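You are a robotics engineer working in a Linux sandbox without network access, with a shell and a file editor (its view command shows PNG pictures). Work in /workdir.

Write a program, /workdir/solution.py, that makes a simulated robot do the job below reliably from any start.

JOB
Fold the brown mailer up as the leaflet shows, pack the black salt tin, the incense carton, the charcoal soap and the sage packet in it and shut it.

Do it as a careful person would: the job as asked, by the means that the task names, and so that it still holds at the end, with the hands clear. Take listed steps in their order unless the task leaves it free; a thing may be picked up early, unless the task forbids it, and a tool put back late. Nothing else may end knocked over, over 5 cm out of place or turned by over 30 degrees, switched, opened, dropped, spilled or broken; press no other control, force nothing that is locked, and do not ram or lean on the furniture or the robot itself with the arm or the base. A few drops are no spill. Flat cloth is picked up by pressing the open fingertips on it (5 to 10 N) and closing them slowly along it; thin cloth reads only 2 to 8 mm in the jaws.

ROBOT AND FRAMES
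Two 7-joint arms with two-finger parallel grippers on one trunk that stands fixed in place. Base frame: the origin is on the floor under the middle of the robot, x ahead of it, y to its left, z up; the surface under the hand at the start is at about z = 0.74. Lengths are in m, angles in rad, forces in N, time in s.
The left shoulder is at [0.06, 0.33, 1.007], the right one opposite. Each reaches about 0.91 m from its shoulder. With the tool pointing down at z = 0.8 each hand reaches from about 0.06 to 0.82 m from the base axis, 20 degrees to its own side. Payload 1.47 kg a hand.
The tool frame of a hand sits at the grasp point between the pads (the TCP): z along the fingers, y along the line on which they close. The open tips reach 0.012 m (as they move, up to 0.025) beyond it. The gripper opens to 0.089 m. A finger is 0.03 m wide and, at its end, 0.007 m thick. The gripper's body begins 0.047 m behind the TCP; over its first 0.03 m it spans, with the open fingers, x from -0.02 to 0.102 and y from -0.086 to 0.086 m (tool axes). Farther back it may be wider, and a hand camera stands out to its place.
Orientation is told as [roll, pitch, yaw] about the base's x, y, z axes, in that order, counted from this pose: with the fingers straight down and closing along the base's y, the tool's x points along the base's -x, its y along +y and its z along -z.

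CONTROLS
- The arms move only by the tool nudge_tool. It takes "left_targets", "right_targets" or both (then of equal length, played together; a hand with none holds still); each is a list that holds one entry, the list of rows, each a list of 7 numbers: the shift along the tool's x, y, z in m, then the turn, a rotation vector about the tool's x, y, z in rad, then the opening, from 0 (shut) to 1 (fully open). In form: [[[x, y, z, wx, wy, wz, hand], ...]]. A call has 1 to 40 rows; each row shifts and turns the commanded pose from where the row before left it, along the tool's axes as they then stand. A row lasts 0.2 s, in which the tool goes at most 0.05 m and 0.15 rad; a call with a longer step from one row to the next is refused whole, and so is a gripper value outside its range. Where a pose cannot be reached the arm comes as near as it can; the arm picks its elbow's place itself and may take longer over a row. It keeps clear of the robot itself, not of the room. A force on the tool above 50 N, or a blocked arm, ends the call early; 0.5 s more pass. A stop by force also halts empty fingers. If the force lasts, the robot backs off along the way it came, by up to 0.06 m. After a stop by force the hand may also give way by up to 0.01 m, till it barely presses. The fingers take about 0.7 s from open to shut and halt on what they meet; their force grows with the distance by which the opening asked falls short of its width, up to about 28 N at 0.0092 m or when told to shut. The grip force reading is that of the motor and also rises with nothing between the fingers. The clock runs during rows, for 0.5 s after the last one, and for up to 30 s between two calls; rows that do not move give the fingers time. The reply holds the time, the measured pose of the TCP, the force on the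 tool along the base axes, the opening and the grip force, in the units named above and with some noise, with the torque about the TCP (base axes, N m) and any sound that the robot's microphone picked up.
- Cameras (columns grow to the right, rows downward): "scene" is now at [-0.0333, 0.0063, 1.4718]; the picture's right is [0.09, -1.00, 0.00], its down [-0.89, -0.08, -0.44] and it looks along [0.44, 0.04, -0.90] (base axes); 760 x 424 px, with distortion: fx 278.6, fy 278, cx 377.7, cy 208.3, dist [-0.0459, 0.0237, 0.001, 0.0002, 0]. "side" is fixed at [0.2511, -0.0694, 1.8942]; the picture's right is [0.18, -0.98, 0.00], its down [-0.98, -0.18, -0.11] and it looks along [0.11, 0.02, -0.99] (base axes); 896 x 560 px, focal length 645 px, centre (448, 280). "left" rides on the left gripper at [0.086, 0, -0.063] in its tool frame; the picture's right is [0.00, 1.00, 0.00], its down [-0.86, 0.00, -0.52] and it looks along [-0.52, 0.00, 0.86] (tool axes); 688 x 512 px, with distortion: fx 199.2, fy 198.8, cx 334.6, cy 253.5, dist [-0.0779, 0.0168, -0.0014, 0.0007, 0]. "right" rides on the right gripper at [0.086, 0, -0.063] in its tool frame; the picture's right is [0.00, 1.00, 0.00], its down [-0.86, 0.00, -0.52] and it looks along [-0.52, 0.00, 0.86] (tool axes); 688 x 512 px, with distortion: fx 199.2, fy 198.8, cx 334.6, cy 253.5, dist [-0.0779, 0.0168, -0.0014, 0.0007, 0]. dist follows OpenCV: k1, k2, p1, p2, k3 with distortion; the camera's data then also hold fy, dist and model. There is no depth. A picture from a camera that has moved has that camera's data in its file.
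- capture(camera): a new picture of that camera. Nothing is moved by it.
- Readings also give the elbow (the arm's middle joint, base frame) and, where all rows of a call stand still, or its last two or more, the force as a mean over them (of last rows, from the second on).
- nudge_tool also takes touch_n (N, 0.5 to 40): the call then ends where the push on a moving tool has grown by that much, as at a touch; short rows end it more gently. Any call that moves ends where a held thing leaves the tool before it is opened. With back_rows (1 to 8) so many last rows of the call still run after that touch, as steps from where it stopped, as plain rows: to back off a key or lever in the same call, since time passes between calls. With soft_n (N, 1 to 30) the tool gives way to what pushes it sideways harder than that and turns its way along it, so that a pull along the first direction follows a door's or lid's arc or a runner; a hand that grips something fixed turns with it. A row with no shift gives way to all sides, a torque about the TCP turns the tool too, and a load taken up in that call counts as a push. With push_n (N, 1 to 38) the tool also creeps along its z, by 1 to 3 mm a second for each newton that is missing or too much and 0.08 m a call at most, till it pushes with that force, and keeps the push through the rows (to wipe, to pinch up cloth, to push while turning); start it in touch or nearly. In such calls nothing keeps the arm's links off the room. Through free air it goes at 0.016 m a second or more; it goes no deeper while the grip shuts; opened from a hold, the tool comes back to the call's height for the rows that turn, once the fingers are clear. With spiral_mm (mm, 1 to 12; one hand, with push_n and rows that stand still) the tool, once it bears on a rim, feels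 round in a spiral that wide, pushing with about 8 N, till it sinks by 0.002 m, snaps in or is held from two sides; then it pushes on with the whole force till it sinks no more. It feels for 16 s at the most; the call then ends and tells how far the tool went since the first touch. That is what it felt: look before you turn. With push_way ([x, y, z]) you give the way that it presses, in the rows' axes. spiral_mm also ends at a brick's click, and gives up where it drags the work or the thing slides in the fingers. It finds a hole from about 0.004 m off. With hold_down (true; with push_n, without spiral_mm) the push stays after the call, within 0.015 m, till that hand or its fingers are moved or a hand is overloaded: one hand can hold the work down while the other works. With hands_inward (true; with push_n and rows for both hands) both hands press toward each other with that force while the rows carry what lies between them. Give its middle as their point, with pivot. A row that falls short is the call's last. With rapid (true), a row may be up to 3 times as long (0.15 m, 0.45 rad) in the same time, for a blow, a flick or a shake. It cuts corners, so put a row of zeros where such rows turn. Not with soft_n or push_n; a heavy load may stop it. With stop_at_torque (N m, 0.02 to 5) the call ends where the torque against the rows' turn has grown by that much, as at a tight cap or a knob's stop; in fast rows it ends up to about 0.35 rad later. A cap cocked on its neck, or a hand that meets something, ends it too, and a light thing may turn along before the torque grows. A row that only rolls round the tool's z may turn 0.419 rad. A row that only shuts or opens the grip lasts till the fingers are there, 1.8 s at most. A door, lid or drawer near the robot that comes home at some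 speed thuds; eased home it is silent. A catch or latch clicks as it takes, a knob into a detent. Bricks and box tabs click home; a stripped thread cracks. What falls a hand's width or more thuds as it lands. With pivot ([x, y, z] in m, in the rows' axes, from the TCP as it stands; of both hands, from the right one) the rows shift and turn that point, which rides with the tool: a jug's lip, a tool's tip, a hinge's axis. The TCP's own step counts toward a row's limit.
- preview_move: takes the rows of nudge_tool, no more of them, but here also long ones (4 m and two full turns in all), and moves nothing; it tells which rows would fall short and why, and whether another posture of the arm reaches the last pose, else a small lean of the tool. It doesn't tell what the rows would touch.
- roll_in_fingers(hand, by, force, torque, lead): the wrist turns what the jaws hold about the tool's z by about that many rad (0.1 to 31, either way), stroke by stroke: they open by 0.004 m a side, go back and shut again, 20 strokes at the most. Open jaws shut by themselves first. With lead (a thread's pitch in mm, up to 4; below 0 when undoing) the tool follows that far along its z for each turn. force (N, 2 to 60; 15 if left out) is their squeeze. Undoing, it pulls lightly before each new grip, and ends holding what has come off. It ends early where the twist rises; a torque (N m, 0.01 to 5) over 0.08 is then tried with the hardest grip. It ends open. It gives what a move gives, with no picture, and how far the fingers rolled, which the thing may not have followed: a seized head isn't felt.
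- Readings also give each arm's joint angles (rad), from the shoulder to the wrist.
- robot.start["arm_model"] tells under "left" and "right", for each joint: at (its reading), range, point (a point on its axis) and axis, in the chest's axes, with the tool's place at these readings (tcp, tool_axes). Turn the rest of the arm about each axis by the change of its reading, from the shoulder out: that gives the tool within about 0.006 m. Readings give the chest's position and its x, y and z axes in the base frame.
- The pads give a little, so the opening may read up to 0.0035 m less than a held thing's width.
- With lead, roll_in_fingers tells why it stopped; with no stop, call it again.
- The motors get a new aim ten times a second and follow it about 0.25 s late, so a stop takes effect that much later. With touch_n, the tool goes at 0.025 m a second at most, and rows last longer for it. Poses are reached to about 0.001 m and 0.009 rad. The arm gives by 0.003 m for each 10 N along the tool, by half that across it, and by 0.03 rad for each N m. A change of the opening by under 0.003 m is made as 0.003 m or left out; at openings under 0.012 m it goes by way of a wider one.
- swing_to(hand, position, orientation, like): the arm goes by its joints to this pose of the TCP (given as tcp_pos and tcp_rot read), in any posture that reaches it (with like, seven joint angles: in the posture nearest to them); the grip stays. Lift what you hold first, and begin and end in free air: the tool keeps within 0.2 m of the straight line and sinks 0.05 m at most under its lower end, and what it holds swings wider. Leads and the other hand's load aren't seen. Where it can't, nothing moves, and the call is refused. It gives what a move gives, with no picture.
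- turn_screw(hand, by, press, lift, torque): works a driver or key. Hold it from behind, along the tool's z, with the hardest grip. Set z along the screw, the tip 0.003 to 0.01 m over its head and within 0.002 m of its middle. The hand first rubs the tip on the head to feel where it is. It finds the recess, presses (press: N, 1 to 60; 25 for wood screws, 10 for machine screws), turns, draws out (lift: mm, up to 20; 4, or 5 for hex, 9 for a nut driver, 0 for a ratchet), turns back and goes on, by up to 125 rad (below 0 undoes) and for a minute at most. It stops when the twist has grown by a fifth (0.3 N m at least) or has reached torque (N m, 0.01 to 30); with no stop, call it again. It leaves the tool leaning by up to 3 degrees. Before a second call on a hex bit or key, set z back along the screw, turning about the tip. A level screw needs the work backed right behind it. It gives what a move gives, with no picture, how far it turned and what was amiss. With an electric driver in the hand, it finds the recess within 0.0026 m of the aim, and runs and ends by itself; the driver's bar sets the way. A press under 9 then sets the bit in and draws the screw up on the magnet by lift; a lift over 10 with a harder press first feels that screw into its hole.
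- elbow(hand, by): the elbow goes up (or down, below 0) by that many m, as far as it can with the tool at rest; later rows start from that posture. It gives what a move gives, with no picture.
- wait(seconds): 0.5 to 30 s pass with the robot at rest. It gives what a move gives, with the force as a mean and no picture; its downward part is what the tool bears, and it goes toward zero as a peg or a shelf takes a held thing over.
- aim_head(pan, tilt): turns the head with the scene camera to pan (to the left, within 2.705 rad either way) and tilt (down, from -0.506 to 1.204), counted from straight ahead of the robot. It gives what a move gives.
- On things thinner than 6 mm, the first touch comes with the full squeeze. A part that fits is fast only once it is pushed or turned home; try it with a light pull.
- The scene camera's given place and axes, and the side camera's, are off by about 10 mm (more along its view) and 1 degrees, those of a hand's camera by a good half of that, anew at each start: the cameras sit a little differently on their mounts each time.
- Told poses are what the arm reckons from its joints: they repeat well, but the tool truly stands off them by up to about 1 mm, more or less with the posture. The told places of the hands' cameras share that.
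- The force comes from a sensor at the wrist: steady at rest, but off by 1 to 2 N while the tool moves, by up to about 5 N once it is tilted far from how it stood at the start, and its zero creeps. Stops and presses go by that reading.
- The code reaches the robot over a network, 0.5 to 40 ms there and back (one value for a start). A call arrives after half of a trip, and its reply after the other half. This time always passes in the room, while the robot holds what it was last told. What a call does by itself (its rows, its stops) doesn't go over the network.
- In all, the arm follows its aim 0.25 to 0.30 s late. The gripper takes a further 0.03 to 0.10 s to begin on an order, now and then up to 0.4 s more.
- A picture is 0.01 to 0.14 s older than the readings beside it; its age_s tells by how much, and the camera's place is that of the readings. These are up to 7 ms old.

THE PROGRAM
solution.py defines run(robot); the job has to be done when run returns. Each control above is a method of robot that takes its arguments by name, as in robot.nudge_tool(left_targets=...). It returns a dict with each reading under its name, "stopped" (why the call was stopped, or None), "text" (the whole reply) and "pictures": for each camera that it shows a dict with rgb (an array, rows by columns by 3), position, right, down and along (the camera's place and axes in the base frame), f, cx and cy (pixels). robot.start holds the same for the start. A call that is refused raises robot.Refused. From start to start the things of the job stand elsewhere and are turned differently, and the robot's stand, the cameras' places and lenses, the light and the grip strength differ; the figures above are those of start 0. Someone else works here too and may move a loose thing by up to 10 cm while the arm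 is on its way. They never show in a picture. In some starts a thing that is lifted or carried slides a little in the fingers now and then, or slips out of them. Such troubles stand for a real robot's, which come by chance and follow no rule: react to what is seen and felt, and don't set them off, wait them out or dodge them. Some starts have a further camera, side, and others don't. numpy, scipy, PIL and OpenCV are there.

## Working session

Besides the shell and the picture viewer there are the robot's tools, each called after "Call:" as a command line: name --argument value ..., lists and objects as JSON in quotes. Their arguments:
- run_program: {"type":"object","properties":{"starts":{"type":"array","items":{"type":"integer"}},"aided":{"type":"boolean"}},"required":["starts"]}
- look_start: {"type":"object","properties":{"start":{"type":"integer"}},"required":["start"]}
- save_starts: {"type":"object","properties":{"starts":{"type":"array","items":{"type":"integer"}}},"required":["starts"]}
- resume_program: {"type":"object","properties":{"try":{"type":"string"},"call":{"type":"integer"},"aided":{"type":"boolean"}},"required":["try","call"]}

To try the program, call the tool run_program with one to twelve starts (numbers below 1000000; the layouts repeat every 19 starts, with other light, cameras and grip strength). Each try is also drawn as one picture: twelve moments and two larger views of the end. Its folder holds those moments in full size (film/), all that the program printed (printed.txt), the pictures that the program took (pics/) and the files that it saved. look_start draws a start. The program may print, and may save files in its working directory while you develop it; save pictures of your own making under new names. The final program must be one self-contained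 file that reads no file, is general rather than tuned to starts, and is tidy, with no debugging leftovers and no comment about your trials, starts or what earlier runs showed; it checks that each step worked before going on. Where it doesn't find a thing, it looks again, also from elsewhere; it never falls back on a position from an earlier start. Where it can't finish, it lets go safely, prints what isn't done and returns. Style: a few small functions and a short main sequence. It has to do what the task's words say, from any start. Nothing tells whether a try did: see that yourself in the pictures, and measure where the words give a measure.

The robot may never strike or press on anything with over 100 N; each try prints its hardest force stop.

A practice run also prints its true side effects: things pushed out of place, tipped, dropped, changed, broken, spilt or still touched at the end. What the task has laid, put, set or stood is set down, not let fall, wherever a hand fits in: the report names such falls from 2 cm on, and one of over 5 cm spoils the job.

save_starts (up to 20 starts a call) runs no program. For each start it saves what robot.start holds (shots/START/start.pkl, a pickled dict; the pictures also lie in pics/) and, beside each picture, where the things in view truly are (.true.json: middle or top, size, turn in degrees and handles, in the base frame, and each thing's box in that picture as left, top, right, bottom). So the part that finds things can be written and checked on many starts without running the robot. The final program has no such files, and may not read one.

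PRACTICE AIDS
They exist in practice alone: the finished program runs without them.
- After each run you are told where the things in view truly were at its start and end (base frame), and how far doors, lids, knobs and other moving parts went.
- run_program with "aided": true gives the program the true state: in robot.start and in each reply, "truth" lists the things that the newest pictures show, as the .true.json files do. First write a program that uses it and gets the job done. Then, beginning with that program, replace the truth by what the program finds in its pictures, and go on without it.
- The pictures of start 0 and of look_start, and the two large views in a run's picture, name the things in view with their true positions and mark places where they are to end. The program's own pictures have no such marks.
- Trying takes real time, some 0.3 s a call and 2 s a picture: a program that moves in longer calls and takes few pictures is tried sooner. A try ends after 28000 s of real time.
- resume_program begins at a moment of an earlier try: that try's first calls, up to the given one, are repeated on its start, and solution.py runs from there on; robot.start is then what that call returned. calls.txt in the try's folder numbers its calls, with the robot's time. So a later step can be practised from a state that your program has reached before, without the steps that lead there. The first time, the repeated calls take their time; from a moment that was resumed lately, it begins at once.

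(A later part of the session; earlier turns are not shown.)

```bash
cd /workdir/dev/f; cat mailer.py pack.py shut.py main.py
```

```text
class Mailer(Frame):
    """The mailer as last seen: its origin is under the middle of its floor, u points to the lid, v to the left."""

    def __init__(self, b, place):
        super().__init__(place)
        self.b, self.angles = b, {}

    def look(self, expected=()):
        """Take a picture with each hand and bring the place and the folded creases up to date."""
        self.angles.update(expected)
        views = [self.b.view(h) for h in HANDS]
        self.place, self.angles, _, _ = fit_mailer(views, self.place, self.angles, list(self.angles))


def survey(b):
    """Pictures of the whole table from both hands, each turned four ways."""
    views = []
    for hand in HANDS:
        b.rise(hand, TABLE + .38)
    for x, y, z, yaw in ((.36, .22, .39, 15), (.38, .25, .36, 90), (.36, .22, .29, 180), (.34, .18, .27, 270)):
        for hand in HANDS:
            b.swing(hand, Frame((0, 0, 0)).pose((x, SIDE[hand] * y, z), SIDE[hand] * yaw, (0, 0), FULL))
        views += [b.view(h) for h in HANDS]
    return views


def calibrate(b, views):
    """Find the flat blank, and from its known shape how the cameras sit on the hands."""
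    place = search_mailer(views[:2], {}, vec(.45, 0, 0), vec(.24, .4, 176))
    return fit_mailer(views, place, {}, mounts=list(b.mount.values()), spans=(12, 8, 4, 2, 2))[0]


def home(b, hand, M, yaw=None, over=.12):
    """Take a hand up and out to its own side, open it and set its posture afresh."""
    b.rise(hand, TABLE + over)
    p, R, gap = M.pose((-.03, SIDE[hand] * .26, .2), OUT[hand] if yaw is None else yaw, (0, 0), FULL)
    if abs(b.now[hand + '_joint angles'][6]) > 2:
        b.move(hand, [b.here(hand, (0, 0, max(0, p[2] - b.aim[hand][0][2])), gap)])
    else:
        Q = b.aim[hand][1]
        b.move(hand, [(p, turned(np.cross(Q[:, 2], R[:, 2])) @ Q, gap)])
    b.swing(hand, (p, R, gap))


def slide(b, spots, path, force=9):
    """Press on the blank with both hands and take it along a path."""
    def poses(places, z):
        return {h: [Frame((*placed(spots[h], p), 0)).pose((0, 0, z[h]), OUT[h]) for p in places] for h in HANDS}

    b.go(poses(path[:1], dict.fromkeys(HANDS, .17)))
    for hand in HANDS:
        b.swing(hand, b.here(hand))
    b.go(poses(path[:1], dict.fromkeys(HANDS, .02)))
    b.go(poses(path[:1], dict.fromkeys(HANDS, -.005)), touch_n=3)
    z = {h: Frame(path[0]).tip(b.pose(h), 0)[2] for h in HANDS}
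    for _ in range(3):
        z = {h: z[h] - (force - b.force(h)[2]) * .0004 for h in HANDS}
        b.go(poses(path[[0] * 3], z))
    b.go(poses(path, z), step=.005, touch_n=15)
    b.go(poses(path[-1:], dict.fromkeys(HANDS, .17)))


def make_room(b, M, room):
    """Slide the blank to where it can be folded, and first put aside what lies in the way."""
    work = Frame(work_place(room))
    for _ in range(14):
        for hand in HANDS:
            home(b, hand, work)
        M.place = search_mailer([b.view(h) for h in HANDS], {}, M.place, vec(.1, .1, 32))
        M.look()
        off = np.hypot(*(M.place - work.place)[:2]) > .01 or abs((M.place[2] + 180) % 360 - 180) > 3
        path = slide_path(room, M.place, work.place) if off else M.place[None]
        busy = np.vstack([placed(BLANK, p) for p in path] + [placed(BESIDE, path[-1])])
        in_the_way = [g for g in room.goods if apart(g.place, busy) < .06]
        if in_the_way:
            park(b, room, in_the_way[0], busy)
        elif off:
            spots, path = stroke(room, path)
            if len(path) < 2:
                break
            slide(b, spots, path)
            M.place = path[-1]
        else:
            return
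    raise Stuck('there is no room to fold the mailer')


GRIP = .011         # height of the fingertips over the foot of a thing that they hold


def grip_pose(good, place, z, gap):
    return Frame(place).pose((-good.ahead, 0, z), 0, (good.lean, 0), gap)


def best_grip(b, room, good, hand, spots=()):
    """The thing's place with the yaw at which the hand is freest, there and at any further spots."""
    others = [placed(along(g.outline, .01)[0], g.place) for g in room.goods if g is not good and g.place is not None] or [(0, 0)]

    def fault(yaw):
        total = .005 * abs((SIDE[hand] * yaw + 140) % 360 - 180) / 180
        for spot in (good.place, *spots):
            p, R, gap = grip_pose(good, (*spot[:2], yaw), GRIP, min(good.width + .03, FULL))
            tips = p + vec(*[(x, y, .02) for x in (-.015, 0, .015) for y in (-gap / 2 - .006, gap / 2 + .006)]) @ R.T
            total += (max(0, .025 - room.free(np.vstack([tips, p + BODY @ R.T])).min()) + max(0, .015 - apart(tips, np.vstack(others)).min())
                      + b.arm[hand].solve(p, R)[1])
        return total

    return vec(*good.place[:2], min(good.place[2] + np.arange(0, 360, 20 if good.round else 180), key=fault))


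def pick(b, room, good, hand, spots=()):
    """Look at a thing from close by, grip it and lift it a little; returns the place of the grip."""
    wide = min(good.width + .03, FULL)
    for _ in range(5):
        place = best_grip(b, room, good, hand, spots)
        b.rise(hand, TABLE + .21)
        b.swing(hand, grip_pose(good, place, .2, FULL))
        b.move(hand, [grip_pose(good, place, .09, FULL)])
        seen = room.find(good, [b.view(hand)], place)
        if seen is None:
            raise Stuck(f'the {good.name} is not to be seen')
        good.place = seen
        turn = 0 if good.round else (seen[2] - place[2] + 90) % 180 - 90
        if np.hypot(*(seen - place)[:2]) > .015 or abs(turn) > 12:
            continue
        place = vec(*seen[:2], place[2] + turn)
        b.move(hand, [grip_pose(good, place, .035, wide)])
        if b.move(hand, [grip_pose(good, place, GRIP, wide)], touch_n=6):
            continue
        b.move(hand, [grip_pose(good, place, GRIP, good.width + .004)])
        for squeeze in (.003, .006):
            b.move(hand, [grip_pose(good, place, GRIP, good.width - squeeze)] * 6)
            if b.now[hand + '_gripper_force'] > (12 if good.round else 3):
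                break
        b.move(hand, [grip_pose(good, place, .04, b.gap[hand])], step=.015)
        return place
    raise Stuck(f'the {good.name} could not be picked up')


def set_down(b, good, hand, place, floor=0.):
    """Lower a held thing till it stands, let go and rise."""
    b.move(hand, [grip_pose(good, place, floor + GRIP + .01, b.gap[hand])], step=.02)
    b.move(hand, [grip_pose(good, place, floor + GRIP - .001, b.gap[hand])], step=.002, touch_n=4)
    b.move(hand, [b.here(hand, gap=good.width + .005)] * 4)
    b.move(hand, [grip_pose(good, place, z, good.width + .005) for z in (.035, .09)], step=.01)


def park(b, room, good, busy):
    hand, spot = parking(room, good, busy)
    place = vec(*spot, pick(b, room, good, hand, [spot])[2])
    b.move(hand, [grip_pose(good, place, .04, b.gap[hand])], step=.02)
    set_down(b, good, hand, place)
    good.place = place


def spread(b, hand, M):
    """Push the carton and the soap apart by opening the fingers between them, to make room for the tin."""
    def at(z, gap):
        return M.pose((.016, 0, z), 0, (-14, 0), gap)

    b.move(hand, [at(.05, 0)] * 4)
    b.move(hand, [at(.013, g) for g in (0, *np.arange(.004, .063, .004), .062, .062, .062, .055)] + [at(.09, .05)], step=.01)


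def pack(b, M, room, good):
    hand = 'left' if good.place[1] > M.place[1] else 'right'
    s = SIDE[hand]
    pick(b, room, good, hand)
    gap = b.gap[hand]
    b.move(hand, [b.here(hand, (0, 0, .09))], step=.02)
    b.swing(hand, M.pose((-.04, s * .24, .13), s * 30, (good.lean, 0), gap))
    place = vec(*placed(good.spot, M.place), M.place[2])
    b.move(hand, [M.pose((-.025, s * .08, .1), 0, (good.lean, 0), gap), grip_pose(good, place, .09, gap)], step=.03)
    M.look()
    set_down(b, good, hand, vec(*placed(good.spot, M.place), M.place[2]), BOARD)
    good.place = None
    if 'soap' in good.name:
        spread(b, hand, M)
    b.move(hand, [M.pose((-.03, 0, .13), 0, (-8, 0), b.gap[hand])])
    b.move(hand, [b.here(hand, gap=FULL)] * 2)
    M.look()
    home(b, hand, M, s * 40)


def hold_wall(b, hand, M):
    def at(z):
        return M.pose((-.03, SIDE[hand] * .09, z), SIDE[hand] * 5, (-8, 0))

    home(b, hand, M, SIDE[hand] * 40)
    b.move(hand, [at(.12)])
    b.settle(hand, at(.08))
    b.hold_down(hand, 35)
    M.look()


def fold_wing(b, hand, M):
    """Push a wing of the upright lid round, a little farther each time, till it stays square to the lid."""
    s, name = SIDE[hand], hand + ' wing'

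    def at(deg, z=.122):
        a, r = np.radians(deg), np.interp(deg, (0, 60), (.045, .042))
        give = np.interp(deg, (-30, 0, 30, 90, 150), (0, .008, .008, 0, -.007))
        return M.pose((.0563 - give - r * np.sin(a), s * (.082 + r * np.cos(a)), z), OUT[hand], (np.interp(deg, (20, 130), (0, -18)), s * 45))

    hold_wall(b, OTHER[hand], M)
    b.swing(hand, at(-40, .22))
    b.settle(hand, at(-40))
    b.move(hand, [at(t) for t in np.arange(-40, 45, 8)], step=.012)
    for last in (126, 132, 138, 144):
        if b.move(hand, [at(t) for t in [*np.linspace(45, last, 14), *[last] * 12, *np.linspace(last, 45, 10)]], step=.012, touch_n=16):
            raise Stuck(f'the {name} is caught')
        M.look({name: last - 45})
        if M.angles[name] > 85:
            break
    b.move(hand, [at(45, .2)])
    for hand in HANDS:
        home(b, hand, M)
    M.look()


def tuck_pose(M, lid, tuck, press=.002):
    """The pose that holds the lid and its tuck flap at these angles: on the flap's edge at first, then on its face."""
    def on_flap(down, out):
        a, c = np.radians(lid), np.radians(lid + tuck)
        return vec(.0563 - .1095 * np.sin(a) - down * np.sin(c) + out * np.cos(c), .0647 + .1095 * np.cos(a) + down * np.cos(c) + out * np.sin(c))

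    lean = np.interp(lid + tuck, (100, 150), (0, -10))
    if lid + tuck <= 90:
        u, z = on_flap(.056, .0015) + (.0017, -press)
    else:
        u, z = on_flap(.04, .0015 - press) + .0143 * vec(-np.cos(np.radians(lean)), np.sin(np.radians(lean)))
    return M.pose((u, 0, z), 0, (lean, 0), .03)


def back_stop(b, M):
    """Set the left fingertips behind the box, so that it can't be pushed away."""
    def at(u, v, z):
        return M.pose((u, v, z), 175, (30, 22))

    b.swing('left', at(.09, .22, .15))
    b.move('left', [at(.095, .17, .05)])
    b.settle('left', at(.09, 0, .035))
    b.move('left', [at(.071, 0, .035)], step=.01)
    return [at(.09, 0, .035), at(.095, .17, .05), at(.09, .22, .15)]


def shut(b, M):
    """Fold the tuck flap, ease the lid's crease, lead the flap in behind the front wall and press the lid home."""
    way_out = back_stop(b, M)
    M.look()
    b.swing('right', M.pose((-.03, -.2, .27), -20, (0, 0), .03))
    b.settle('right', tuck_pose(M, 1, 10, -.02))
    b.move('right', [tuck_pose(M, 1, 10, -.005)])
    b.touch('right', (0, 0, -.012), 4)
    way = [(1, 10), (3, 75), (50, 80), (69, 82), (53, 86), (54, 104), (59, 106), (64, 110), (68, 109)]
    for p, q in zip(way, way[1:]):
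        if b.move('right', [tuck_pose(M, *x) for x in np.linspace(p, q, 10)], step=.008, touch_n=25):
            raise Stuck('the lid is caught')
    b.move('right', [b.here('right', M.R @ vec(-.01, 0, .002))], step=.003)
    M.look({'lid': 66, 'tuck': 105})
    if M.angles['lid'] < 58:
        raise Stuck('the tuck flap did not go in')
    b.move('right', [M.pose((-.085, 0, .14), 0, (-10, 0), .03), M.pose((-.03, 0, .14), 0, (0, 0), .03)])
    b.move('right', [M.pose((-.035, 0, z), 0, (0, 0), .03) for z in (.1, .061)], touch_n=12)
    b.move('left', way_out)
    for hand in HANDS:
        home(b, hand, M, over=.17)
    M.look({'lid': 90, 'tuck': 90})


def run(robot):
    b = Hands(robot)
    views = survey(b)
    M = Mailer(b, calibrate(b, views))
    room = Room(views, M.place)
    for hand in HANDS:
        b.arm[hand].wide = DESK[1] / 2 + SIDE[hand] * room.desk[1] - .125
    for good in room.goods:
        good.place = room.find(good, views)
    make_room(b, M, room)
    M.place = calibrate(b, survey(b))
    fold_up(b, M)
    for good in room.goods:
        pack(b, M, room, good)
    for hand in HANDS:
        fold_wing(b, hand, M)
    shut(b, M)
```

```bash
cd /workdir/dev/f; cat fold.py hook.py cheat.py; cat ../mkf.sh ../dry.sh ../l.sh
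```

```text
def hold(b, hand, M, u, v, lean=(0, 0), gap=0., over=.05, yaw=None):
    """Hold the mailer down on the table at a flat spot."""
    def at(z):
        return M.pose((u, v, z), OUT[hand] if yaw is None else yaw, lean, gap)

    b.move(hand, [at(over)])
    b.settle(hand, at(.025))
    b.move(hand, [at(.012)])
    b.hold_down(hand, 35)
    M.look()


def pry_once(b, hand, c, length, top, push, gap=.04):
    """Press a pad on the edge of a flat flap and lift it by friction; True if it held."""
    lean = np.degrees(.0042 / gap)
    b.move(hand, [c.place(length + .01, .04, lean, gap)])
    b.settle(hand, c.place(length + .01, .008, lean, gap))
    b.touch(hand, (0, 0, -.02))
    z = c.tip(b.pose(hand), gap)[1]
    out, r, dz = c.frame.R @ np.r_[c.out, 0], length, 0
    for _ in range(8):
        b.move(hand, [c.place(r, z + dz, lean, gap)] * 3, step=.004)
        force, lifted = b.force(hand), c.tip(b.pose(hand), gap)[1] - z
        if abs(push - force @ out) < .15 * push and lifted < .0004:
            break
        r -= np.clip(push - force @ out, -5, 5) * .0007
        dz -= lifted if lifted > .0002 else -.0003 * max(0, force[2] - 1)
    for deg in np.linspace(0, top, int(top / 6) + 1)[1:]:
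        b.move(hand, [c.arc(r, deg, lean, gap, z + dz)] * 3, step=.004)
        felt = b.force(hand) @ (out * np.cos(np.radians(deg)) + vec(0, 0, np.sin(np.radians(deg))))
        if felt < .25 * push:
            break
        r -= np.clip(push - felt, -2, 2) * .0007
    b.move(hand, [c.arc(r + .001, t, lean, gap, z + dz) for t in np.linspace(deg, deg / 5, 5)] + [c.arc(length + .012, deg / 5, lean, gap, z)], step=.004)
    return felt >= .25 * push


def pry(b, hand, c, length, top, push):
    if not any(pry_once(b, hand, c, length, top, push) for _ in range(4)):
        raise Stuck('a flap would not lift')


def sweep(c, table, first, last, z=.001):
    """Poses along a table of (angle, radius, lean) about a crease."""
    deg, r, lean = np.array(table).T
    return [c.arc(np.interp(t, deg, r), t, np.interp(t, deg, lean), FULL, z) for t in np.linspace(first, last, int(abs(last - first) / 5) + 1)]


def front_wall(b, M):
    b.swing('left', M.pose((-.11, 0, .09), -90, (0, 0), FULL))
    hold(b, 'right', M, .018, -.045, (20, 0))
    pry(b, 'left', Crease(M, (-.0563, -.03), (-1, 0), -90), .0632, 40, 11.5)
    M.look({'front': 15})
    c = Crease(M, (-.0563, .068), (-1, 0), -90)
    b.move('left', [c.place(.08, .02, 12)])
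    b.settle('left', c.place(.075, .004, 12))
    table = [(0, .057, 12), (20, .054, 12), (45, .048, 12), (70, .045, 12), (160, .045, 12)]
    b.move('left', sweep(c, table, 0, 0, .003), step=.005)
    b.move('left', sweep(c, table, 0, 146, .003) + sweep(c, table, 146, 146, .003) * 15 + sweep(c, table, 146, 65, .003), step=.01)
    home(b, 'left', M)
    M.look({'front': 81, 'left front ear': -6, 'right front ear': -6})


def back_wall(b, M):
    b.rise('right', TABLE + .05)
    hold(b, 'right', M, .15, -.005, (-15, 0))
    b.move('left', [M.pose((.27, .13, .08), -90, (0, 0), .04)])
    pry(b, 'left', Crease(M, (.229, .025), (1, 0), -90), .056, 32, 11.5)
    M.angles['tuck'] = 10
    b.rise('right', TABLE + .05)
    b.move('right', [M.pose((.09, -.02, .04), 90, (0, 0), .05), M.pose((.02, -.12, .04), 90, (0, -8), .05)])
    hold(b, 'right', M, 0, -.19, (0, -8), .05, over=.04)
    c = Crease(M, (.0563, 0), (1, 0), -90)
    b.move('left', [c.place(.24, .03, 6)])
    b.settle('left', c.place(.24, .002, 6))
    table = [(0, .2245, 6), (10, .2237, 8), (30, .222, 15), (45, .2205, 22), (60, .216, 24), (80, .203, 15), (110, .199, 5), (180, .199, 5)]
    b.move('left', sweep(c, table, 0, 0), step=.005)
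    b.move('left', sweep(c, table, 0, 149) + sweep(c, table, 149, 149) * 25 + sweep(c, table, 149, 72), step=.02)
    home(b, 'left', M, over=.28)
    M.look({'back': 81, 'lid': 1, 'left back ear': -3, 'right back ear': -3})


def back_ear(b, hand, M):
    """Reach in from the side, under the lid's wing, and draw the ear round with the far finger."""
    s = SIDE[hand]
    way = [M.pose((u, s * v, z), OUT[hand], (back, s * out), .025, s) for u, v, z, back, out in (
        (.07, .2, .1, -12, 35), (.086, .175, .045, -12, 35), (.086, .135, .021, -12, 35), (.056, .135, .021, -12, 35), (.04, .13, .02, -12, 32),
        (.028, .118, .019, -10, 20), (.022, .102, .017, -10, 8), (.021, .088, .016, -10, 0), (.023, .077, .016, -10, -3), (.0305, .069, .016, -10, -3))]
    b.move(hand, way[:1])
    b.settle(hand, way[1])
    b.move(hand, way[2:] + way[-1:] * 12 + way[-2:-6:-1], step=.008)
    b.move(hand, [M.pose((.02, s * .15, .03), OUT[hand], (-10, s * 20), .025, s), M.pose((0, s * .18, .1), OUT[hand], (-5, s * 10), .025, s)])
    home(b, hand, M)
    M.look({hand + ' back ear': 83})


def front_ear(b, hand, M):
    """Push the ear round with shut fingers, low down so that the wall isn't tipped over."""
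    s = SIDE[hand]

    def at(deg, z=.011):
        r, a = np.interp(deg, (-40, 0), (.05, .04)), np.radians(deg)
        return M.pose((r * np.sin(a) - .063, s * (.0898 + r * np.cos(a)), z), s * 30,
                      (np.interp(deg, (30, 70), (-8, 0)), s * np.interp(deg, (0, 45), (0, 12))))

    b.swing(hand, at(-40, .18))
    b.settle(hand, at(-40, .07))
    b.move(hand, [at(t) for t in [*range(-40, 121, 8), *[121] * 12, *range(115, 30, -8)]], step=.012)
    home(b, hand, M)
    M.look({hand + ' front ear': 83})


def side_up(b, hand, M):
    """Raise a side wall, with the other hand on the mailer's floor."""
    s, other = SIDE[hand], OTHER[hand]

    def at(d, z):
        return M.pose((-.025, s * (.0932 + d), z), 180, (np.interp(d, (0, .1), (-8, 0)), s * 12))

    home(b, other, M, -s * 40, over=.17)
    b.move(other, [M.pose((-.01, -s * .05, .17))])
    hold(b, other, M, -.003, -s * .03, over=.1, yaw=0)
    b.swing(hand, M.pose((-.02, s * .26, .17), 180, (0, 0), .04))
    pry(b, hand, Crease(M, (-.012, s * .1564), (0, s), 180), .0693, 55, 6)
    b.move(hand, [at(.16, .03)])
    b.settle(hand, at(.142, .004))
    way = [at(d, z) for d, z in ((.128, .004), (.122, .013), (.114, .024), (.1, .04), (.08, .06), (.055, .08), (.03, .092), (.005, .098), (-.02, .097))]
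    b.move(hand, way + way[-1:] * 10, step=.008)
    b.move(hand, [at(d, z) for d, z in ((.005, .098), (.05, .085), (.12, .06), (.13, .16))], step=.01)
    home(b, hand, M)
    home(b, other, M, over=.17)
    M.look({hand + ' wall': 46, hand + ' rim': 25, hand + ' lining': 0})


def hold_ears(b, hand, M, push=11):
    """Draw the front and back walls upright by the slanted ends of the ears on this side, and keep them so."""
    def at(deg, dz, v=.091):
        a = np.radians(deg)
        return M.pose((0, SIDE[hand] * v, .0665 * np.cos(a) + dz), OUT[hand], (-2, 0), 2 * (.0503 - .0665 * np.sin(a)))

    b.move(hand, [at(18, .1, .07), at(18, .03, .07), at(18, .02)])
    b.settle(hand, at(18, .014))
    b.touch(hand, (0, 0, -.025), 3)
    dz = b.pose(hand)[0][2] - at(18, 0)[0][2]
    for deg in (18, 18, 22, 26, 30, 34, 38, 41):
        dz -= np.clip(push - b.force(hand)[2], -5, 6) * .0004
        b.move(hand, [at(deg, dz)] * 3)
    b.move(hand, [b.here(hand)] * 6, push_n=14, hold_down=True)
    M.look({'front': 88, 'back': 88})


def roll_in(b, hand, M):
    """Roll a side wall's lining over the ears and down into the box, and press till its tabs click into the floor."""
    s = SIDE[hand]

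    def at(d, z, gap=0., lean=0, yaw=0):
        return M.pose((-.008, s * (.0932 + d), z), s * yaw, (0, s * lean), gap, -s)

    b.swing(hand, at(.135, .18, yaw=40))
    b.settle(hand, at(.135, .06, yaw=40))
    b.move(hand, [at(.08, .075, yaw=30), at(.04, .081, yaw=15), at(.012, .079)], step=.01)
    # Shut fingers crease the narrow rim; then one finger backs the wall while the other bends the lining down.
    b.move(hand, [at(.003, .079), at(-.004, .078), at(-.011, .073), at(-.017, .063)], step=.002)
    b.move(hand, [at(-.017, .073, gap) for gap in np.linspace(0, .036, 10)], step=.004)
    b.move(hand, [at(-.019, .057, .036, 8, 8), *(at(-.018, .056, gap, 8, 8) for gap in (.031, .026, .021, .021)), at(-.016, .049, .019, 4, 4)], step=.002)
    b.move(hand, [at(-.016, .049, .019, 4, 4), at(-.024, .043, .028), at(-.028, .022, .032), at(-.028, .008, .032)], step=.004)
    # The tabs find their slots only if the lining is drawn downward while it is pinched.
    b.clicks = 0
    b.move(hand, [at(.0015 - gap, .021 - .4 * gap, gap) for gap in np.arange(.03, .011, -.003)])
    for _ in range(2):
        b.move(hand, [at(-.0105, .017, .012)] * 3)
        b.move(hand, [at(-.0034 - gap / 2, z, gap) for gap, z in zip(np.repeat((.009, .006, .003), 7), np.linspace(.017, .002, 21))])
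        b.move(hand, [at(-.0049, .008, .003)] + [at(-.0125, .008, .018)] * 4)
        if b.clicks:
            break
    b.move(hand, [at(-.0185, .009, .03)] * 2)
    b.rise(hand, TABLE + .11)
    b.settle(hand, at(-.004, .08))
    b.hold_down(hand, 20)
    if not b.clicks:
        raise Stuck(f'the {hand} wall did not lock')
    M.angles.update({name: 90 for name in ('front', 'back', *(f'{hand} {p}' for p in ('wall', 'rim', 'lining', 'front ear', 'back ear')))})


def fold_up(b, M):
    for hand in HANDS:
        home(b, hand, M)
    front_wall(b, M)
    back_wall(b, M)
    back_ear(b, 'left', M)
    front_ear(b, 'left', M)
    home(b, 'right', M)
    hold(b, 'left', M, 0, .19, (0, 8), .05, over=.04)
    back_ear(b, 'right', M)
    front_ear(b, 'right', M)
    home(b, 'left', M)
    for hand in HANDS:
        side_up(b, hand, M)
    hold_ears(b, 'right', M)
    roll_in(b, 'left', M)
    home(b, 'right', M, over=.17)
    M.look()
    roll_in(b, 'right', M)
    for hand in HANDS:
        home(b, hand, M, over=.17)
    M.look()

import json, time, pickle, sys
np.set_printoptions(suppress=True, precision=3, linewidth=200)
_log = open('log.txt', 'w'); _shots = open('shots.pk', 'wb'); _calls = open('calls.pk', 'wb')
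def print(*a):
    _log.write(' '.join(str(x) for x in a) + '\n'); _log.flush()
TH, STATE = {}, {'n': 0, 'shots': 0, 'step': ''}
def _who():
    f, out = sys._getframe(2), []
    while f and f.f_code.co_name != 'run':
        if f.f_code.co_name[0] not in '_<' and f.f_code.co_name not in ('go', 'move', 'view', 'look', 'call'): out.append(f.f_code.co_name)
        f = f.f_back
    return '/'.join(out[::-1][-3:])
def _name(n): return {'front wall': 'front', 'back wall': 'back', 'tuck flap': 'tuck'}.get(n, n).replace('outer wall', 'wall').replace('wall top', 'rim').replace('inner wall', 'lining').replace('lid wing', 'wing')
class Loud:
    def __init__(self, robot): self.robot, self.start = robot, robot.start
    def __getattr__(self, name):
        def call(**k):
            STATE['n'] += 1
            r = getattr(self.robot, name)(**k)
            if name == 'capture':
                p = dict(r['pictures'][k['camera']]); rgb = p.pop('rgb'); T = {t['name']: t for t in r.get('truth') or []}; TH.update(T); STATE.setdefault('fresh', {}).update(T)
                pickle.dump(dict(tag=_who(), hand=k['camera'], pic=p, png=cv2.imencode('.png', rgb)[1], truth=r.get('truth'), n=STATE['n'], now=STATE.get('now'),
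                                 mount=STATE['b'].mount.get(k['camera'], np.zeros(6)).copy()), _shots); _shots.flush(); STATE['shots'] += 1
            elif 'chest axes' in r['text']:
                STATE['now'] = {k: v for k, v in r.items() if k.startswith(('left', 'right', 'time'))}
                pickle.dump(dict(n=STATE['n'], who=_who(), call=name, args=k, **STATE['now']), _calls); _calls.flush()
                for e in r['text'].split('chest axes')[1].split('\n')[1:]:
                    if not e.startswith(('head pan', 'stops so', 'hardest press')) and 'changed by as much' not in e and not ('touch_n' in k and 'touch' in e and 'touch' in _who()) and 'push_n' not in k or 'click' in e:
                        print('  #%d %s: %s' % (STATE['n'], _who(), e[:150]))
            return r
        return call
_init = Hands.__init__
def _hands(self, robot):
    STATE['b'] = self; _init(self, Loud(robot))
Hands.__init__ = _hands
_go = Hands.go
def _loud_go(self, *a, **k):
    r = _go(self, *a, **k)
    if r and ('limit' in self.now['stopped'] or 'blocked' in self.now['stopped']): raise RuntimeError(self.now['stopped'])
    for h in HANDS:
        if h in a[0] and 'rise' not in _who() and 'settle' not in _who():
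            e = 1000 * (self.pose(h)[0] - self.aim[h][0])
            if np.abs(e).max() > 6 and np.abs(self.force(h)).max() < 3: print('  SHORT', STATE['n'], _who(), h, self.pose(h)[0], np.round(e, 1), self.now[h + '_joint angles'])
    return r
Hands.go = _loud_go
def true_state(T):
    A = {_name(n[13:]): t['now'] for n, t in T.items() if 'now' in t}; m = T.get('brown mailer')
    return m and vec(*m['centre'][:2], (m['yaw'] + 270) % 360 - 180), A
def _short(n): return ''.join(w[0] for w in n.split()) if ' ' in n and n.split()[1] != 'wing' else n[0] + 'g' if ' ' in n else n
CHEAT = False
_look = Mailer.look
def _loud_look(self, *a, **k):
    STATE['fresh'] = {}; before = (self.place.copy(), dict(self.angles)); r = _look(self, *a, **k); n = STATE['n']
    if CHEAT and TH:
        for cam in ('side', 'scene'):
            if cam in self.b.robot.start['pictures'] or cam == 'scene' and 'brown mailer' not in STATE['fresh']:
                self.b.robot.capture(camera=cam); break
    p, A = true_state(STATE['fresh'])
    pickle.dump(dict(look=n, who=_who(), before=before, args=a, place=self.place.copy(), angles=dict(self.angles), true=(p, A), mount={h: m.copy() for h, m in self.b.mount.items()},
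        wide={h: self.b.arm[h].wide for h in HANDS}, room='room' in STATE and (STATE['room'].desk, STATE['room'].stand, [g.place for g in STATE['room'].goods])), _calls); _calls.flush()
    e = None if p is None else (self.place - p + (0, 0, 180)) % (1e9, 1e9, 360) - (0, 0, 180) if 0 else np.r_[(self.place - p)[:2] * 1e3, (self.place[2] - p[2] + 180) % 360 - 180]
    changed = [k for k in sorted(A) if abs(A[k] - before[1].get(k, 0)) > 3 or abs(A[k] - self.angles.get(k, 0)) > 4]
    print(n, _who(), self.place if e is None else 'e' + str(np.round(e, 1)), ' '.join('%s=%.0f/%.0f' % (_short(k), A[k], self.angles.get(k, 0)) for k in changed))
    if CHEAT:
        if e is not None and (np.abs(e[:2]).max() > 2.5 or abs(e[2]) > 1.3): self.place = p; print('    cheat')
        self.angles.update({k: v for k, v in A.items() if k in self.angles or abs(v) > 2})
    return r
Mailer.look = _loud_look
_find = Room.find
def _loud_find(self, good, *a, **k):
    r = _find(self, good, *a, **k); t = TH.get(good.name)
    if t and r is not None:
        print(STATE['n'], 'find', good.name, 'e', np.round(np.r_[(r[:2] - t['centre'][:2]) * 1e3, 0 if good.round else (r[2] - t['yaw'] + (0 if 'sage' in good.name else 90)) % 180 - 90], 1))
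    else: print(STATE['n'], 'find', good.name, r)
    return r
Room.find = _loud_find
def _noted(name):
    f = globals()[name]
    def _w(*a, **k):
        r = f(*a, **k); b = STATE['b']
        if name == 'calibrate': p = true_state(TH)[0]; print(STATE['n'], 'calibrate', r, p is not None and np.round((r - p) * (1e3, 1e3, 1), 1), [np.round(m * (1e3, 1e3, 1e3, 57, 57, 57), 1) for m in b.mount.values()])
        if name == 'pick': print(STATE['n'], 'pick', a[2].name, a[3], r, b.now[a[3] + '_opening'], b.now[a[3] + '_gripper_force'])
        if name == 'slide': print(STATE['n'], 'slide', a[1], a[2][0], a[2][-1])
        if name == 'pry_once' and not r: print(STATE['n'], 'pry slipped')
        if name == 'work_place': print('work', r, 'desk', a[0].desk, 'stand', a[0].stand)
        return r
    globals()[name] = _w
for _n in ('calibrate', 'pick', 'slide', 'pry_once', 'work_place'): _noted(_n)
OLD = {}
def ang(b, tag='', cams=('side',)):
    STATE['fresh'] = {}
    for c in cams:
        b.robot.capture(camera=c if c in b.robot.start['pictures'] or c in HANDS else 'scene')
    p, A = true_state(STATE['fresh'])
    for w, e in (('back', 1), ('front', -1)):
        for s in HANDS:
            t = STATE['fresh'].get('brown mailer %s %s ear' % (s, w))
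            if t and w not in A and abs(t['axis'][2]) > .01:
                a = np.array(t['axis']) * np.sign(t['axis'][2]); A[w] = np.degrees(np.arctan2(a[2], a[0] * e))
    print(STATE['n'], tag, '' if p is None or np.abs((p - OLD.get(0, 0)) / (1, 1, 1000)).max() < .0015 else OLD.update({0: p}) or p, ' '.join('%s=%.1f' % (_short(k), A[k]) for k in sorted(A) if abs(A[k] - OLD.get(k, 0)) > .5)); OLD.update(A)
    return p, A
def resume(robot):
    b = Hands(robot); S = RESUME; STATE['n'] = S['n']
    for h in HANDS: b.mount[h][:] = S['mount'][h]; b.arm[h].wide = S['wide'][h]
    M = Mailer(b, S['place']); M.angles = dict(S['angles']); room = None
    if S.get('room'):
        room = Room.__new__(Room); room.desk, room.stand = map(np.array, S['room'][:2]); room.front = room.desk[0] - DESK[0] / 2; room.goods = goods(); STATE['room'] = room
        for g, p in zip(room.goods, S['room'][2]): g.place = None if p is None else np.array(p)
    return b, M, room
_rinit = Room.__init__
def _room(self, *a): STATE['room'] = self; _rinit(self, *a)
Room.__init__ = _room
CHEAT = True
#!/bin/bash
cd /workdir/dev/f; cat core.py frame.py see.py room.py mailer.py pack.py fold.py shut.py main.py "$@" > /workdir/solution.py; python3 -m py_compile /workdir/solution.py && echo ok
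#!/bin/bash
cd /workdir; dev/py dev/fake.py 0 1 2 3 4 5 6 7 8 9 > tmp/a.txt 2>&1 & dev/py dev/fake.py 10 11 12 13 14 15 16 17 18 > tmp/b.txt 2>&1; wait; cat tmp/a.txt tmp/b.txt
#!/bin/bash
cd /workdir/runs; n=$(ls -d [0-9]* | sort | tail -1 | cut -d_ -f1); for d in ${1:-$n}_*; do echo "== $d"; cut -c1-${W:-200} $d/log.txt | grep -v "${V:-held thing left}" | tail -${T:-200}; done
```

```bash
cd /workdir; dev/mkf.sh hook.py cheat.py
```

```text
ok
```

Call:
run_program --starts '[0,9]' --aided true

```text
start 0: the program crashed; ended at 464 s after 329 calls; force stops 1, the hardest at 50 N; side effects: order box is still touched; order box left inner is still touched; picture: runs/067_start0/film.png
truly, at the start (base frame, m): brown mailer middle [0.389, -0.002, 0.741], turned -90.0 degrees; black salt tin middle [0.355, 0.302, 0.749], turned -117.0 degrees; brown mailer inside top [0.393, -0.002, 0.743], turned -90.0 degrees; incense carton middle [0.323, 0.426, 0.749], turned -26.0 degrees; charcoal soap middle [0.357, -0.302, 0.749], turned -95.0 degrees; sage packet middle [0.313, -0.397, 0.749], turned 138.0 degrees; leaflet middle [0.595, -0.393, 0.873], turned -77.0 degrees; brown mailer right lid wing middle [0.563, -0.107, 0.741], turned to 0.0 degrees (shut 90.0, open 0.0); brown mailer right back ear middle [0.475, -0.117, 0.741], turned to 0.0 degrees (shut 90.0, open 0.0); brown mailer right inner wall middle [0.389, -0.196, 0.741], turned to 0.0 degrees (shut 90.0, open 0.0); brown mailer right wall top middle [0.389, -0.162, 0.741], turned to 0.0 degrees (shut 90.0, open 0.0); brown mailer left inner wall middle [0.389, 0.192, 0.741], turned to 0.0 degrees (shut 90.0, open 0.0); brown mailer left wall top middle [0.389, 0.158, 0.741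], turned to 0.0 degrees (shut 90.0, open 0.0); brown mailer left outer wall middle [0.389, 0.123, 0.741], turned to -0.0 degrees (shut 90.0, open 0.0); brown mailer right outer wall middle [0.389, -0.127, 0.741], turned to -0.0 degrees (shut 90.0, open 0.0); brown mailer left back ear middle [0.475, 0.113, 0.741], turned to 0.0 degrees (shut 90.0, open 0.0)
truly, at the end (base frame, m): brown mailer middle [0.378, 0.112, 0.741], turned -91.0 degrees; black salt tin middle [0.63, 0.32, 0.75], turned -116.0 degrees; brown mailer inside top [0.382, 0.112, 0.743], turned -91.0 degrees; incense carton middle [0.59, 0.431, 0.749], turned -26.0 degrees; charcoal soap middle [0.357, -0.302, 0.749], turned -95.0 degrees; sage packet middle [0.313, -0.397, 0.749], turned 138.0 degrees; brown mailer left inner wall middle [0.383, 0.303, 0.756], turned to 14.3 degrees (shut 90.0, open 0.0); brown mailer front wall middle [0.314, 0.114, 0.772], turned to 75.6 degrees (shut 90.0, open 0.0); brown mailer right front ear middle [0.336, 0.02, 0.777], turned to 82.5 degrees (shut 90.0, open 0.0); brown mailer back wall middle [0.444, 0.111, 0.772], turned to 72.1 degrees (shut 90.0, open 0.0); brown mailer right back ear middle [0.418, 0.017, 0.778], turned to 80.5 degrees (shut 90.0, open 0.0); brown mailer left wall top middle [0.382, 0.272, 0.743], turned to 9.8 degrees (shut 90.0, open 0.0); brown mailer right outer wall middle [0.375, -0.013, 0.742], turned to 0.0 degrees (shut 90.0, open 0.0); brown mailer left outer wall middle [0.381, 0.237, 0.742], turned to 0.5 degrees (shut 90.0, open 0.0); brown mailer left front ear middle [0.341, 0.206, 0.777], turned to 82.7 degrees (shut 90.0, open 0.0); brown mailer right wall top middle [0.374, -0.048, 0.742], turned to -0.3 degrees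 (shut 90.0, open 0.0)
truly, parts that move: brown mailer right lid wing turns from 90 (shut) to 0 (open) degrees: 0 at the start, -1.4 to 0.2 on the way, -1.4 at the end; brown mailer right back ear turns from 90 (shut) to 0 (open) degrees: 0 at the start, -1.6 to 133.1 on the way, 80.5 at the end; brown mailer right inner wall turns from 90 (shut) to 0 (open) degrees: 0 at the start, 0 to 0.3 on the way, 0.2 at the end; brown mailer right wall top turns from 90 (shut) to 0 (open) degrees: 0 at the start, -0.3 to 0 on the way, -0.3 at the end; brown mailer left inner wall turns from 90 (shut) to 0 (open) degrees: 0 at the start, 0 to 34 on the way, 14.3 at the end; brown mailer left wall top turns from 90 (shut) to 0 (open) degrees: 0 at the start, -0.2 to 23.8 on the way, 9.8 at the end; brown mailer left outer wall turns from 90 (shut) to 0 (open) degrees: -0 at the start, -0 to 1.5 on the way, 0.5 at the end; brown mailer right outer wall turns from 90 (shut) to 0 (open) degrees: -0 at the start, -0 to 0.1 on the way, 0 at the end
Traceback (most recent call last):
  File "solution.py", line 1023, in run
    fold_up(b, M)
    ~~~~~~~^^^^^^
  File "solution.py", line 915, in fold_up
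    side_up(b, hand, M)
    ~~~~~~~^^^^^^^^^^^^
  File "solution.py", line 845, in side_up
    b.move(hand, way + way[-1:] * 10, step=.008)
    ~~~~~~^^^^^^^^^^^^^^^^^^^^^^^^^^^^^^^^^^^^^^
  File "solution.py", line 135, in move
    return self.go({hand: way}, **options)
           ~~~~~~~^^^^^^^^^^^^^^^^^^^^^^^^
  File "solution.py", line 1068, in _loud_go
    if r and ('limit' in self.now['stopped'] or 'blocked' in self.now['stopped']): raise RuntimeError(self.now['stopped'])
                                                                                   ^^^^^^^^^^^^^^^^^^^^^^^^^^^^^^^^^^^^^^^
RuntimeError: stopped in row 4 (right hand): the force on the tool passed its limit at 50 N (the readings are from after the stop); the commanded pose is now the measured one

start 9: the program crashed; ended at 508 s after 356 calls; force stops 1, the hardest at 50 N; side effects: order box is still touched; order box right inner is still touched; picture: runs/067_start9/film.png
truly, at the start (base frame, m): brown mailer middle [0.398, 0.009, 0.741], turned -92.0 degrees; black salt tin middle [0.326, 0.359, 0.749], turned -58.0 degrees; brown mailer inside top [0.402, 0.009, 0.743], turned -92.0 degrees; incense carton middle [0.258, 0.19, 0.749], turned 6.0 degrees; charcoal soap middle [0.264, -0.26, 0.749], turned 136.0 degrees; sage packet middle [0.381, -0.389, 0.749], turned 146.0 degrees; leaflet middle [0.625, -0.392, 0.873], turned -91.0 degrees; brown mailer left outer wall middle [0.402, 0.134, 0.741], turned to -0.0 degrees (shut 90.0, open 0.0); brown mailer left back ear middle [0.489, 0.121, 0.741], turned to 0.0 degrees (shut 90.0, open 0.0); brown mailer left wall top middle [0.404, 0.169, 0.741], turned to 0.0 degrees (shut 90.0, open 0.0); brown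 mailer left inner wall middle [0.405, 0.203, 0.741], turned to 0.0 degrees (shut 90.0, open 0.0); brown mailer right lid wing middle [0.569, -0.103, 0.741], turned to 0.0 degrees (shut 90.0, open 0.0); brown mailer right back ear middle [0.48, -0.109, 0.741], turned to 0.0 degrees (shut 90.0, open 0.0); brown mailer left front ear middle [0.315, 0.127, 0.741], turned to -0.0 degrees (shut 90.0, open 0.0); brown mailer back wall middle [0.486, 0.006, 0.741], turned to -0.0 degrees (shut 90.0, open 0.0); brown mailer left lid wing middle [0.576, 0.108, 0.741], turned to 0.0 degrees (shut 90.0, open 0.0)
truly, at the end (base frame, m): brown mailer middle [0.397, 0.037, 0.741], turned -92.0 degrees; black salt tin middle [0.485, 0.441, 0.75], turned -57.0 degrees; brown mailer inside top [0.401, 0.037, 0.743], turned -92.0 degrees; incense carton middle [0.387, 0.45, 0.749], turned 6.0 degrees; charcoal soap middle [0.264, -0.26, 0.749], turned 136.0 degrees; sage packet middle [0.381, -0.389, 0.749], turned 146.0 degrees; brown mailer right inner wall middle [0.39, -0.154, 0.757], turned to 12.3 degrees (shut 90.0, open 0.0); brown mailer front wall middle [0.332, 0.039, 0.772], turned to 74.5 degrees (shut 90.0, open 0.0); brown mailer left front ear middle [0.359, 0.131, 0.777], turned to 83.2 degrees (shut 90.0, open 0.0); brown mailer back wall middle [0.462, 0.035, 0.772], turned to 72.8 degrees (shut 90.0, open 0.0); brown mailer left back ear middle [0.441, 0.129, 0.778], turned to 81.7 degrees (shut 90.0, open 0.0); brown mailer right wall top middle [0.391, -0.122, 0.743], turned to 12.1 degrees (shut 90.0, open 0.0); brown mailer left outer wall middle [0.4, 0.153, 0.764], turned to 45.1 degrees (shut 90.0, open 0.0); brown mailer left wall top middle [0.401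, 0.177, 0.789], turned to 11.4 degrees (shut 90.0, open 0.0); brown mailer right outer wall middle [0.392, -0.088, 0.742], turned to 0.9 degrees (shut 90.0, open 0.0); brown mailer right front ear middle [0.353, -0.055, 0.777], turned to 82.4 degrees (shut 90.0, open 0.0)
truly, parts that move: brown mailer left outer wall turns from 90 (shut) to 0 (open) degrees: -0 at the start, -0 to 90.6 on the way, 45.1 at the end; brown mailer left back ear turns from 90 (shut) to 0 (open) degrees: 0 at the start, -1.2 to 135 on the way, 81.7 at the end; brown mailer left wall top turns from 90 (shut) to 0 (open) degrees: 0 at the start, -0.2 to 24.8 on the way, 11.4 at the end; brown mailer left inner wall turns from 90 (shut) to 0 (open) degrees: 0 at the start, 0 to 32.4 on the way, 14.2 at the end; brown mailer right lid wing turns from 90 (shut) to 0 (open) degrees: 0 at the start, -0.4 to 0.2 on the way, -0.4 at the end; brown mailer right back ear turns from 90 (shut) to 0 (open) degrees: 0 at the start, -1.6 to 131.7 on the way, 80.3 at the end; brown mailer left front ear turns from 90 (shut) to 0 (open) degrees: -0 at the start, -9.1 to 129 on the way, 83.2 at the end; brown mailer back wall turns from 90 (shut) to 0 (open) degrees: -0 at the start, -0 to 76.9 on the way, 72.8 at the end
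Traceback (most recent call last):
  File "solution.py", line 1023, in run
    fold_up(b, M)
    ~~~~~~~^^^^^^
  File "solution.py", line 915, in fold_up
    side_up(b, hand, M)
    ~~~~~~~^^^^^^^^^^^^
  File "solution.py", line 845, in side_up
    b.move(hand, way + way[-1:] * 10, step=.008)
    ~~~~~~^^^^^^^^^^^^^^^^^^^^^^^^^^^^^^^^^^^^^^
  File "solution.py", line 135, in move
    return self.go({hand: way}, **options)
           ~~~~~~~^^^^^^^^^^^^^^^^^^^^^^^^
  File "solution.py", line 1068, in _loud_go
    if r and ('limit' in self.now['stopped'] or 'blocked' in self.now['stopped']): raise RuntimeError(self.now['stopped'])
                                                                                   ^^^^^^^^^^^^^^^^^^^^^^^^^^^^^^^^^^^^^^^
RuntimeError: stopped in row 5 (left hand): the force on the tool passed its limit at 50 N (the readings are from after the stop); the commanded pose is now the measured one
```

```bash
cd /workdir; dev/l.sh
```

```text
== 067_start0
18 calibrate [ 0.388 -0.002  0.089] [-0.7 -0.3  0.1] [array([ 3.9,  6.9, -1.8, -0.5,  0.3, -0.3]), array([-0.3, -2.9,  4.6, -0.1,  0.2, -0.4])]
18 find incense carton e [-0.3 -0.1  0. ]
18 find charcoal soap e [ 0.7 -0.3  1. ]
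18 find sage packet e [ 0.4 -1.7 -2. ]
18 find black salt tin e [-1.6 -2.5  0. ]
work [0.38 0.12 0.  ] desk [ 0.49 -0.03  0.  ] stand [ 0.595 -0.388 14.   ]
26 make_room e[-0.4 -0.2  0.1] 
30 find incense carton e [-0.8 -0.6  0. ]
35 pick incense carton left [  0.322   0.425 154.   ] 0.0356 6.4
49 make_room e[-0.5 -0.2  0.1] 
53 find black salt tin e [-0.7  0.5  0. ]
58 pick black salt tin left [ 0.354  0.302 40.   ] 0.0476 18.5
72 make_room e[-0.6 -0.2  0.1] 
83 slide {'left': (0, 0.195), 'right': (0, -0.195)} [ 0.388 -0.002  0.061] [0.38 0.12 0.  ]
91 make_room e[-0.2 -1.  -0.2] 
102 slide {'left': (0, 0.195), 'right': (0, -0.195)} [ 0.363  0.072 -0.205] [0.38 0.12 0.  ]
110 make_room e[-0.6 -0.1  0.5] 
129 calibrate [ 0.381  0.117 -0.465] [-0.9  0.   0.5] [array([ 3.7,  6.3, -1.7, -0.6,  0.3, -0.3]), array([-0. , -2.2,  4.6,  0. ,  0.2, -0.4])]
144 fold_up/front_wall/hold e[ 0.1 -0.1  0.7] 
161 fold_up/front_wall e[ 0.  -0.   0.4] front=11/12
173 fold_up/front_wall e[ 0.5 -0.8 -0.3] front=79/77
186 fold_up/back_wall/hold e[ 0.9 -0.9  0.7] 
217 fold_up/back_wall/hold e[ 0.7 -0.1  0.5] tuck=7/8
230 fold_up/back_wall e[-0.4 -1.1 -0.4] back=77/77 lid=4/4 rbe=-1/-6
241 fold_up/back_ear e[-0.3 -0.6 -0.4] back=72/72
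252 fold_up/front_ear e[-1.1 -0.7 -0.5] front=75/75
267 fold_up/hold e[ 0.8 -1.2 -0.6] lbe=82/85 lfe=83/66
278 fold_up/back_ear e[ 0.6 -1.1 -0.7] lfe=83/69
289 fold_up/front_ear e[ 0.7 -1.1 -0.6] lfe=83/67
307 fold_up/side_up/hold e[ 1.2 -1.3 -0.1] lid=3/-3 rbe=81/83 rfe=83/93
  #329 fold_up/side_up: stopped in row 4 (right hand): the force on the tool passed its limit at 50 N (the readings are from after the stop); the commanded pose is now the me
== 067_start9
18 calibrate [ 0.397  0.009 -2.007] [-1.1 -0.3 -0. ] [array([ 5.6,  2.2,  3.3, -0.1,  0. ,  0.3]), array([ 2.9, -7.2, -2.3,  0.2,  0. ,  0. ])]
18 find incense carton e [-0.3  0.2 -2. ]
18 find charcoal soap e [0.5 0.2 0. ]
18 find sage packet e [ 0.6 -0.8  0. ]
18 find black salt tin e [-2.2 -1.   0. ]
work [0.395 0.04  0.   ] desk [ 0.485 -0.03   0.   ] stand [ 0.62  -0.388  0.   ]
26 make_room e[-0.7 -0.2 -0.1] 
30 find incense carton e [-0.7 -1.   0. ]
35 pick incense carton left [  0.257   0.189 186.   ] 0.0356 8.4
49 make_room e[-0.5  0.1 -0.1] 
53 find black salt tin e [-0.9 -3.3  0. ]
58 pick black salt tin left [  0.325   0.356 100.   ] 0.048 18.3
72 make_room e[-0.4  0.1 -0.1] 
83 slide {'left': (0, 0.195), 'right': (0, -0.195)} [ 0.398  0.009 -2.091] [0.395 0.04  0.   ]
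91 make_room e[-0.7 -0.4  0.4] 
110 calibrate [ 0.397  0.036 -0.501] [-1.1 -0.7  0.5] [array([ 5.9,  2. ,  3.3, -0.1,  0. ,  0.3]), array([ 2.7, -7.1, -1.9,  0.3,  0.1,  0. ])]
125 fold_up/front_wall/hold e[-0.4 -0.2  0.5] 
143 fold_up/front_wall e[ 0.3  0.2 -0. ] front=9/10
155 fold_up/front_wall e[-0.4 -0.1  0. ] front=78/79
168 fold_up/back_wall/hold e[-0.2 -0.6  0.1] 
198 fold_up/back_wall/hold e[-0.4 -0.6 -0.1] 
211 fold_up/back_wall e[-0.7 -1.   0.2] back=77/77 lid=4/6
222 fold_up/back_ear e[-0.6 -0.9  0.2] back=72/71
233 fold_up/front_ear e[-0.4 -1.   0.2] front=74/75
248 fold_up/hold e[-0.1 -1.9 -0. ] lbe=82/84 lfe=83/81
259 fold_up/back_ear e[-0.2  0.9 -0. ] lbe=82/90
270 fold_up/front_ear e[-0.2  1.  -0. ] lbe=82/91 lfe=83/78
288 fold_up/side_up/hold e[-0.3 -1.4  0.4] lid=3/12 rbe=80/89 rfe=82/83
320 fold_up/side_up e[0.1 1.7 0.2] ll=14/29 lr=12/1 lw=46/47 rfe=82/77
334 fold_up/side_up/hold e[-1.1  1.4  0.3] lbe=82/90 lfe=83/22 ll=14/20 lr=12/7
  #356 fold_up/side_up: stopped in row 5 (left hand): the force on the tool passed its limit at 50 N (the readings are from after the stop); the commanded pose is now the mea
```

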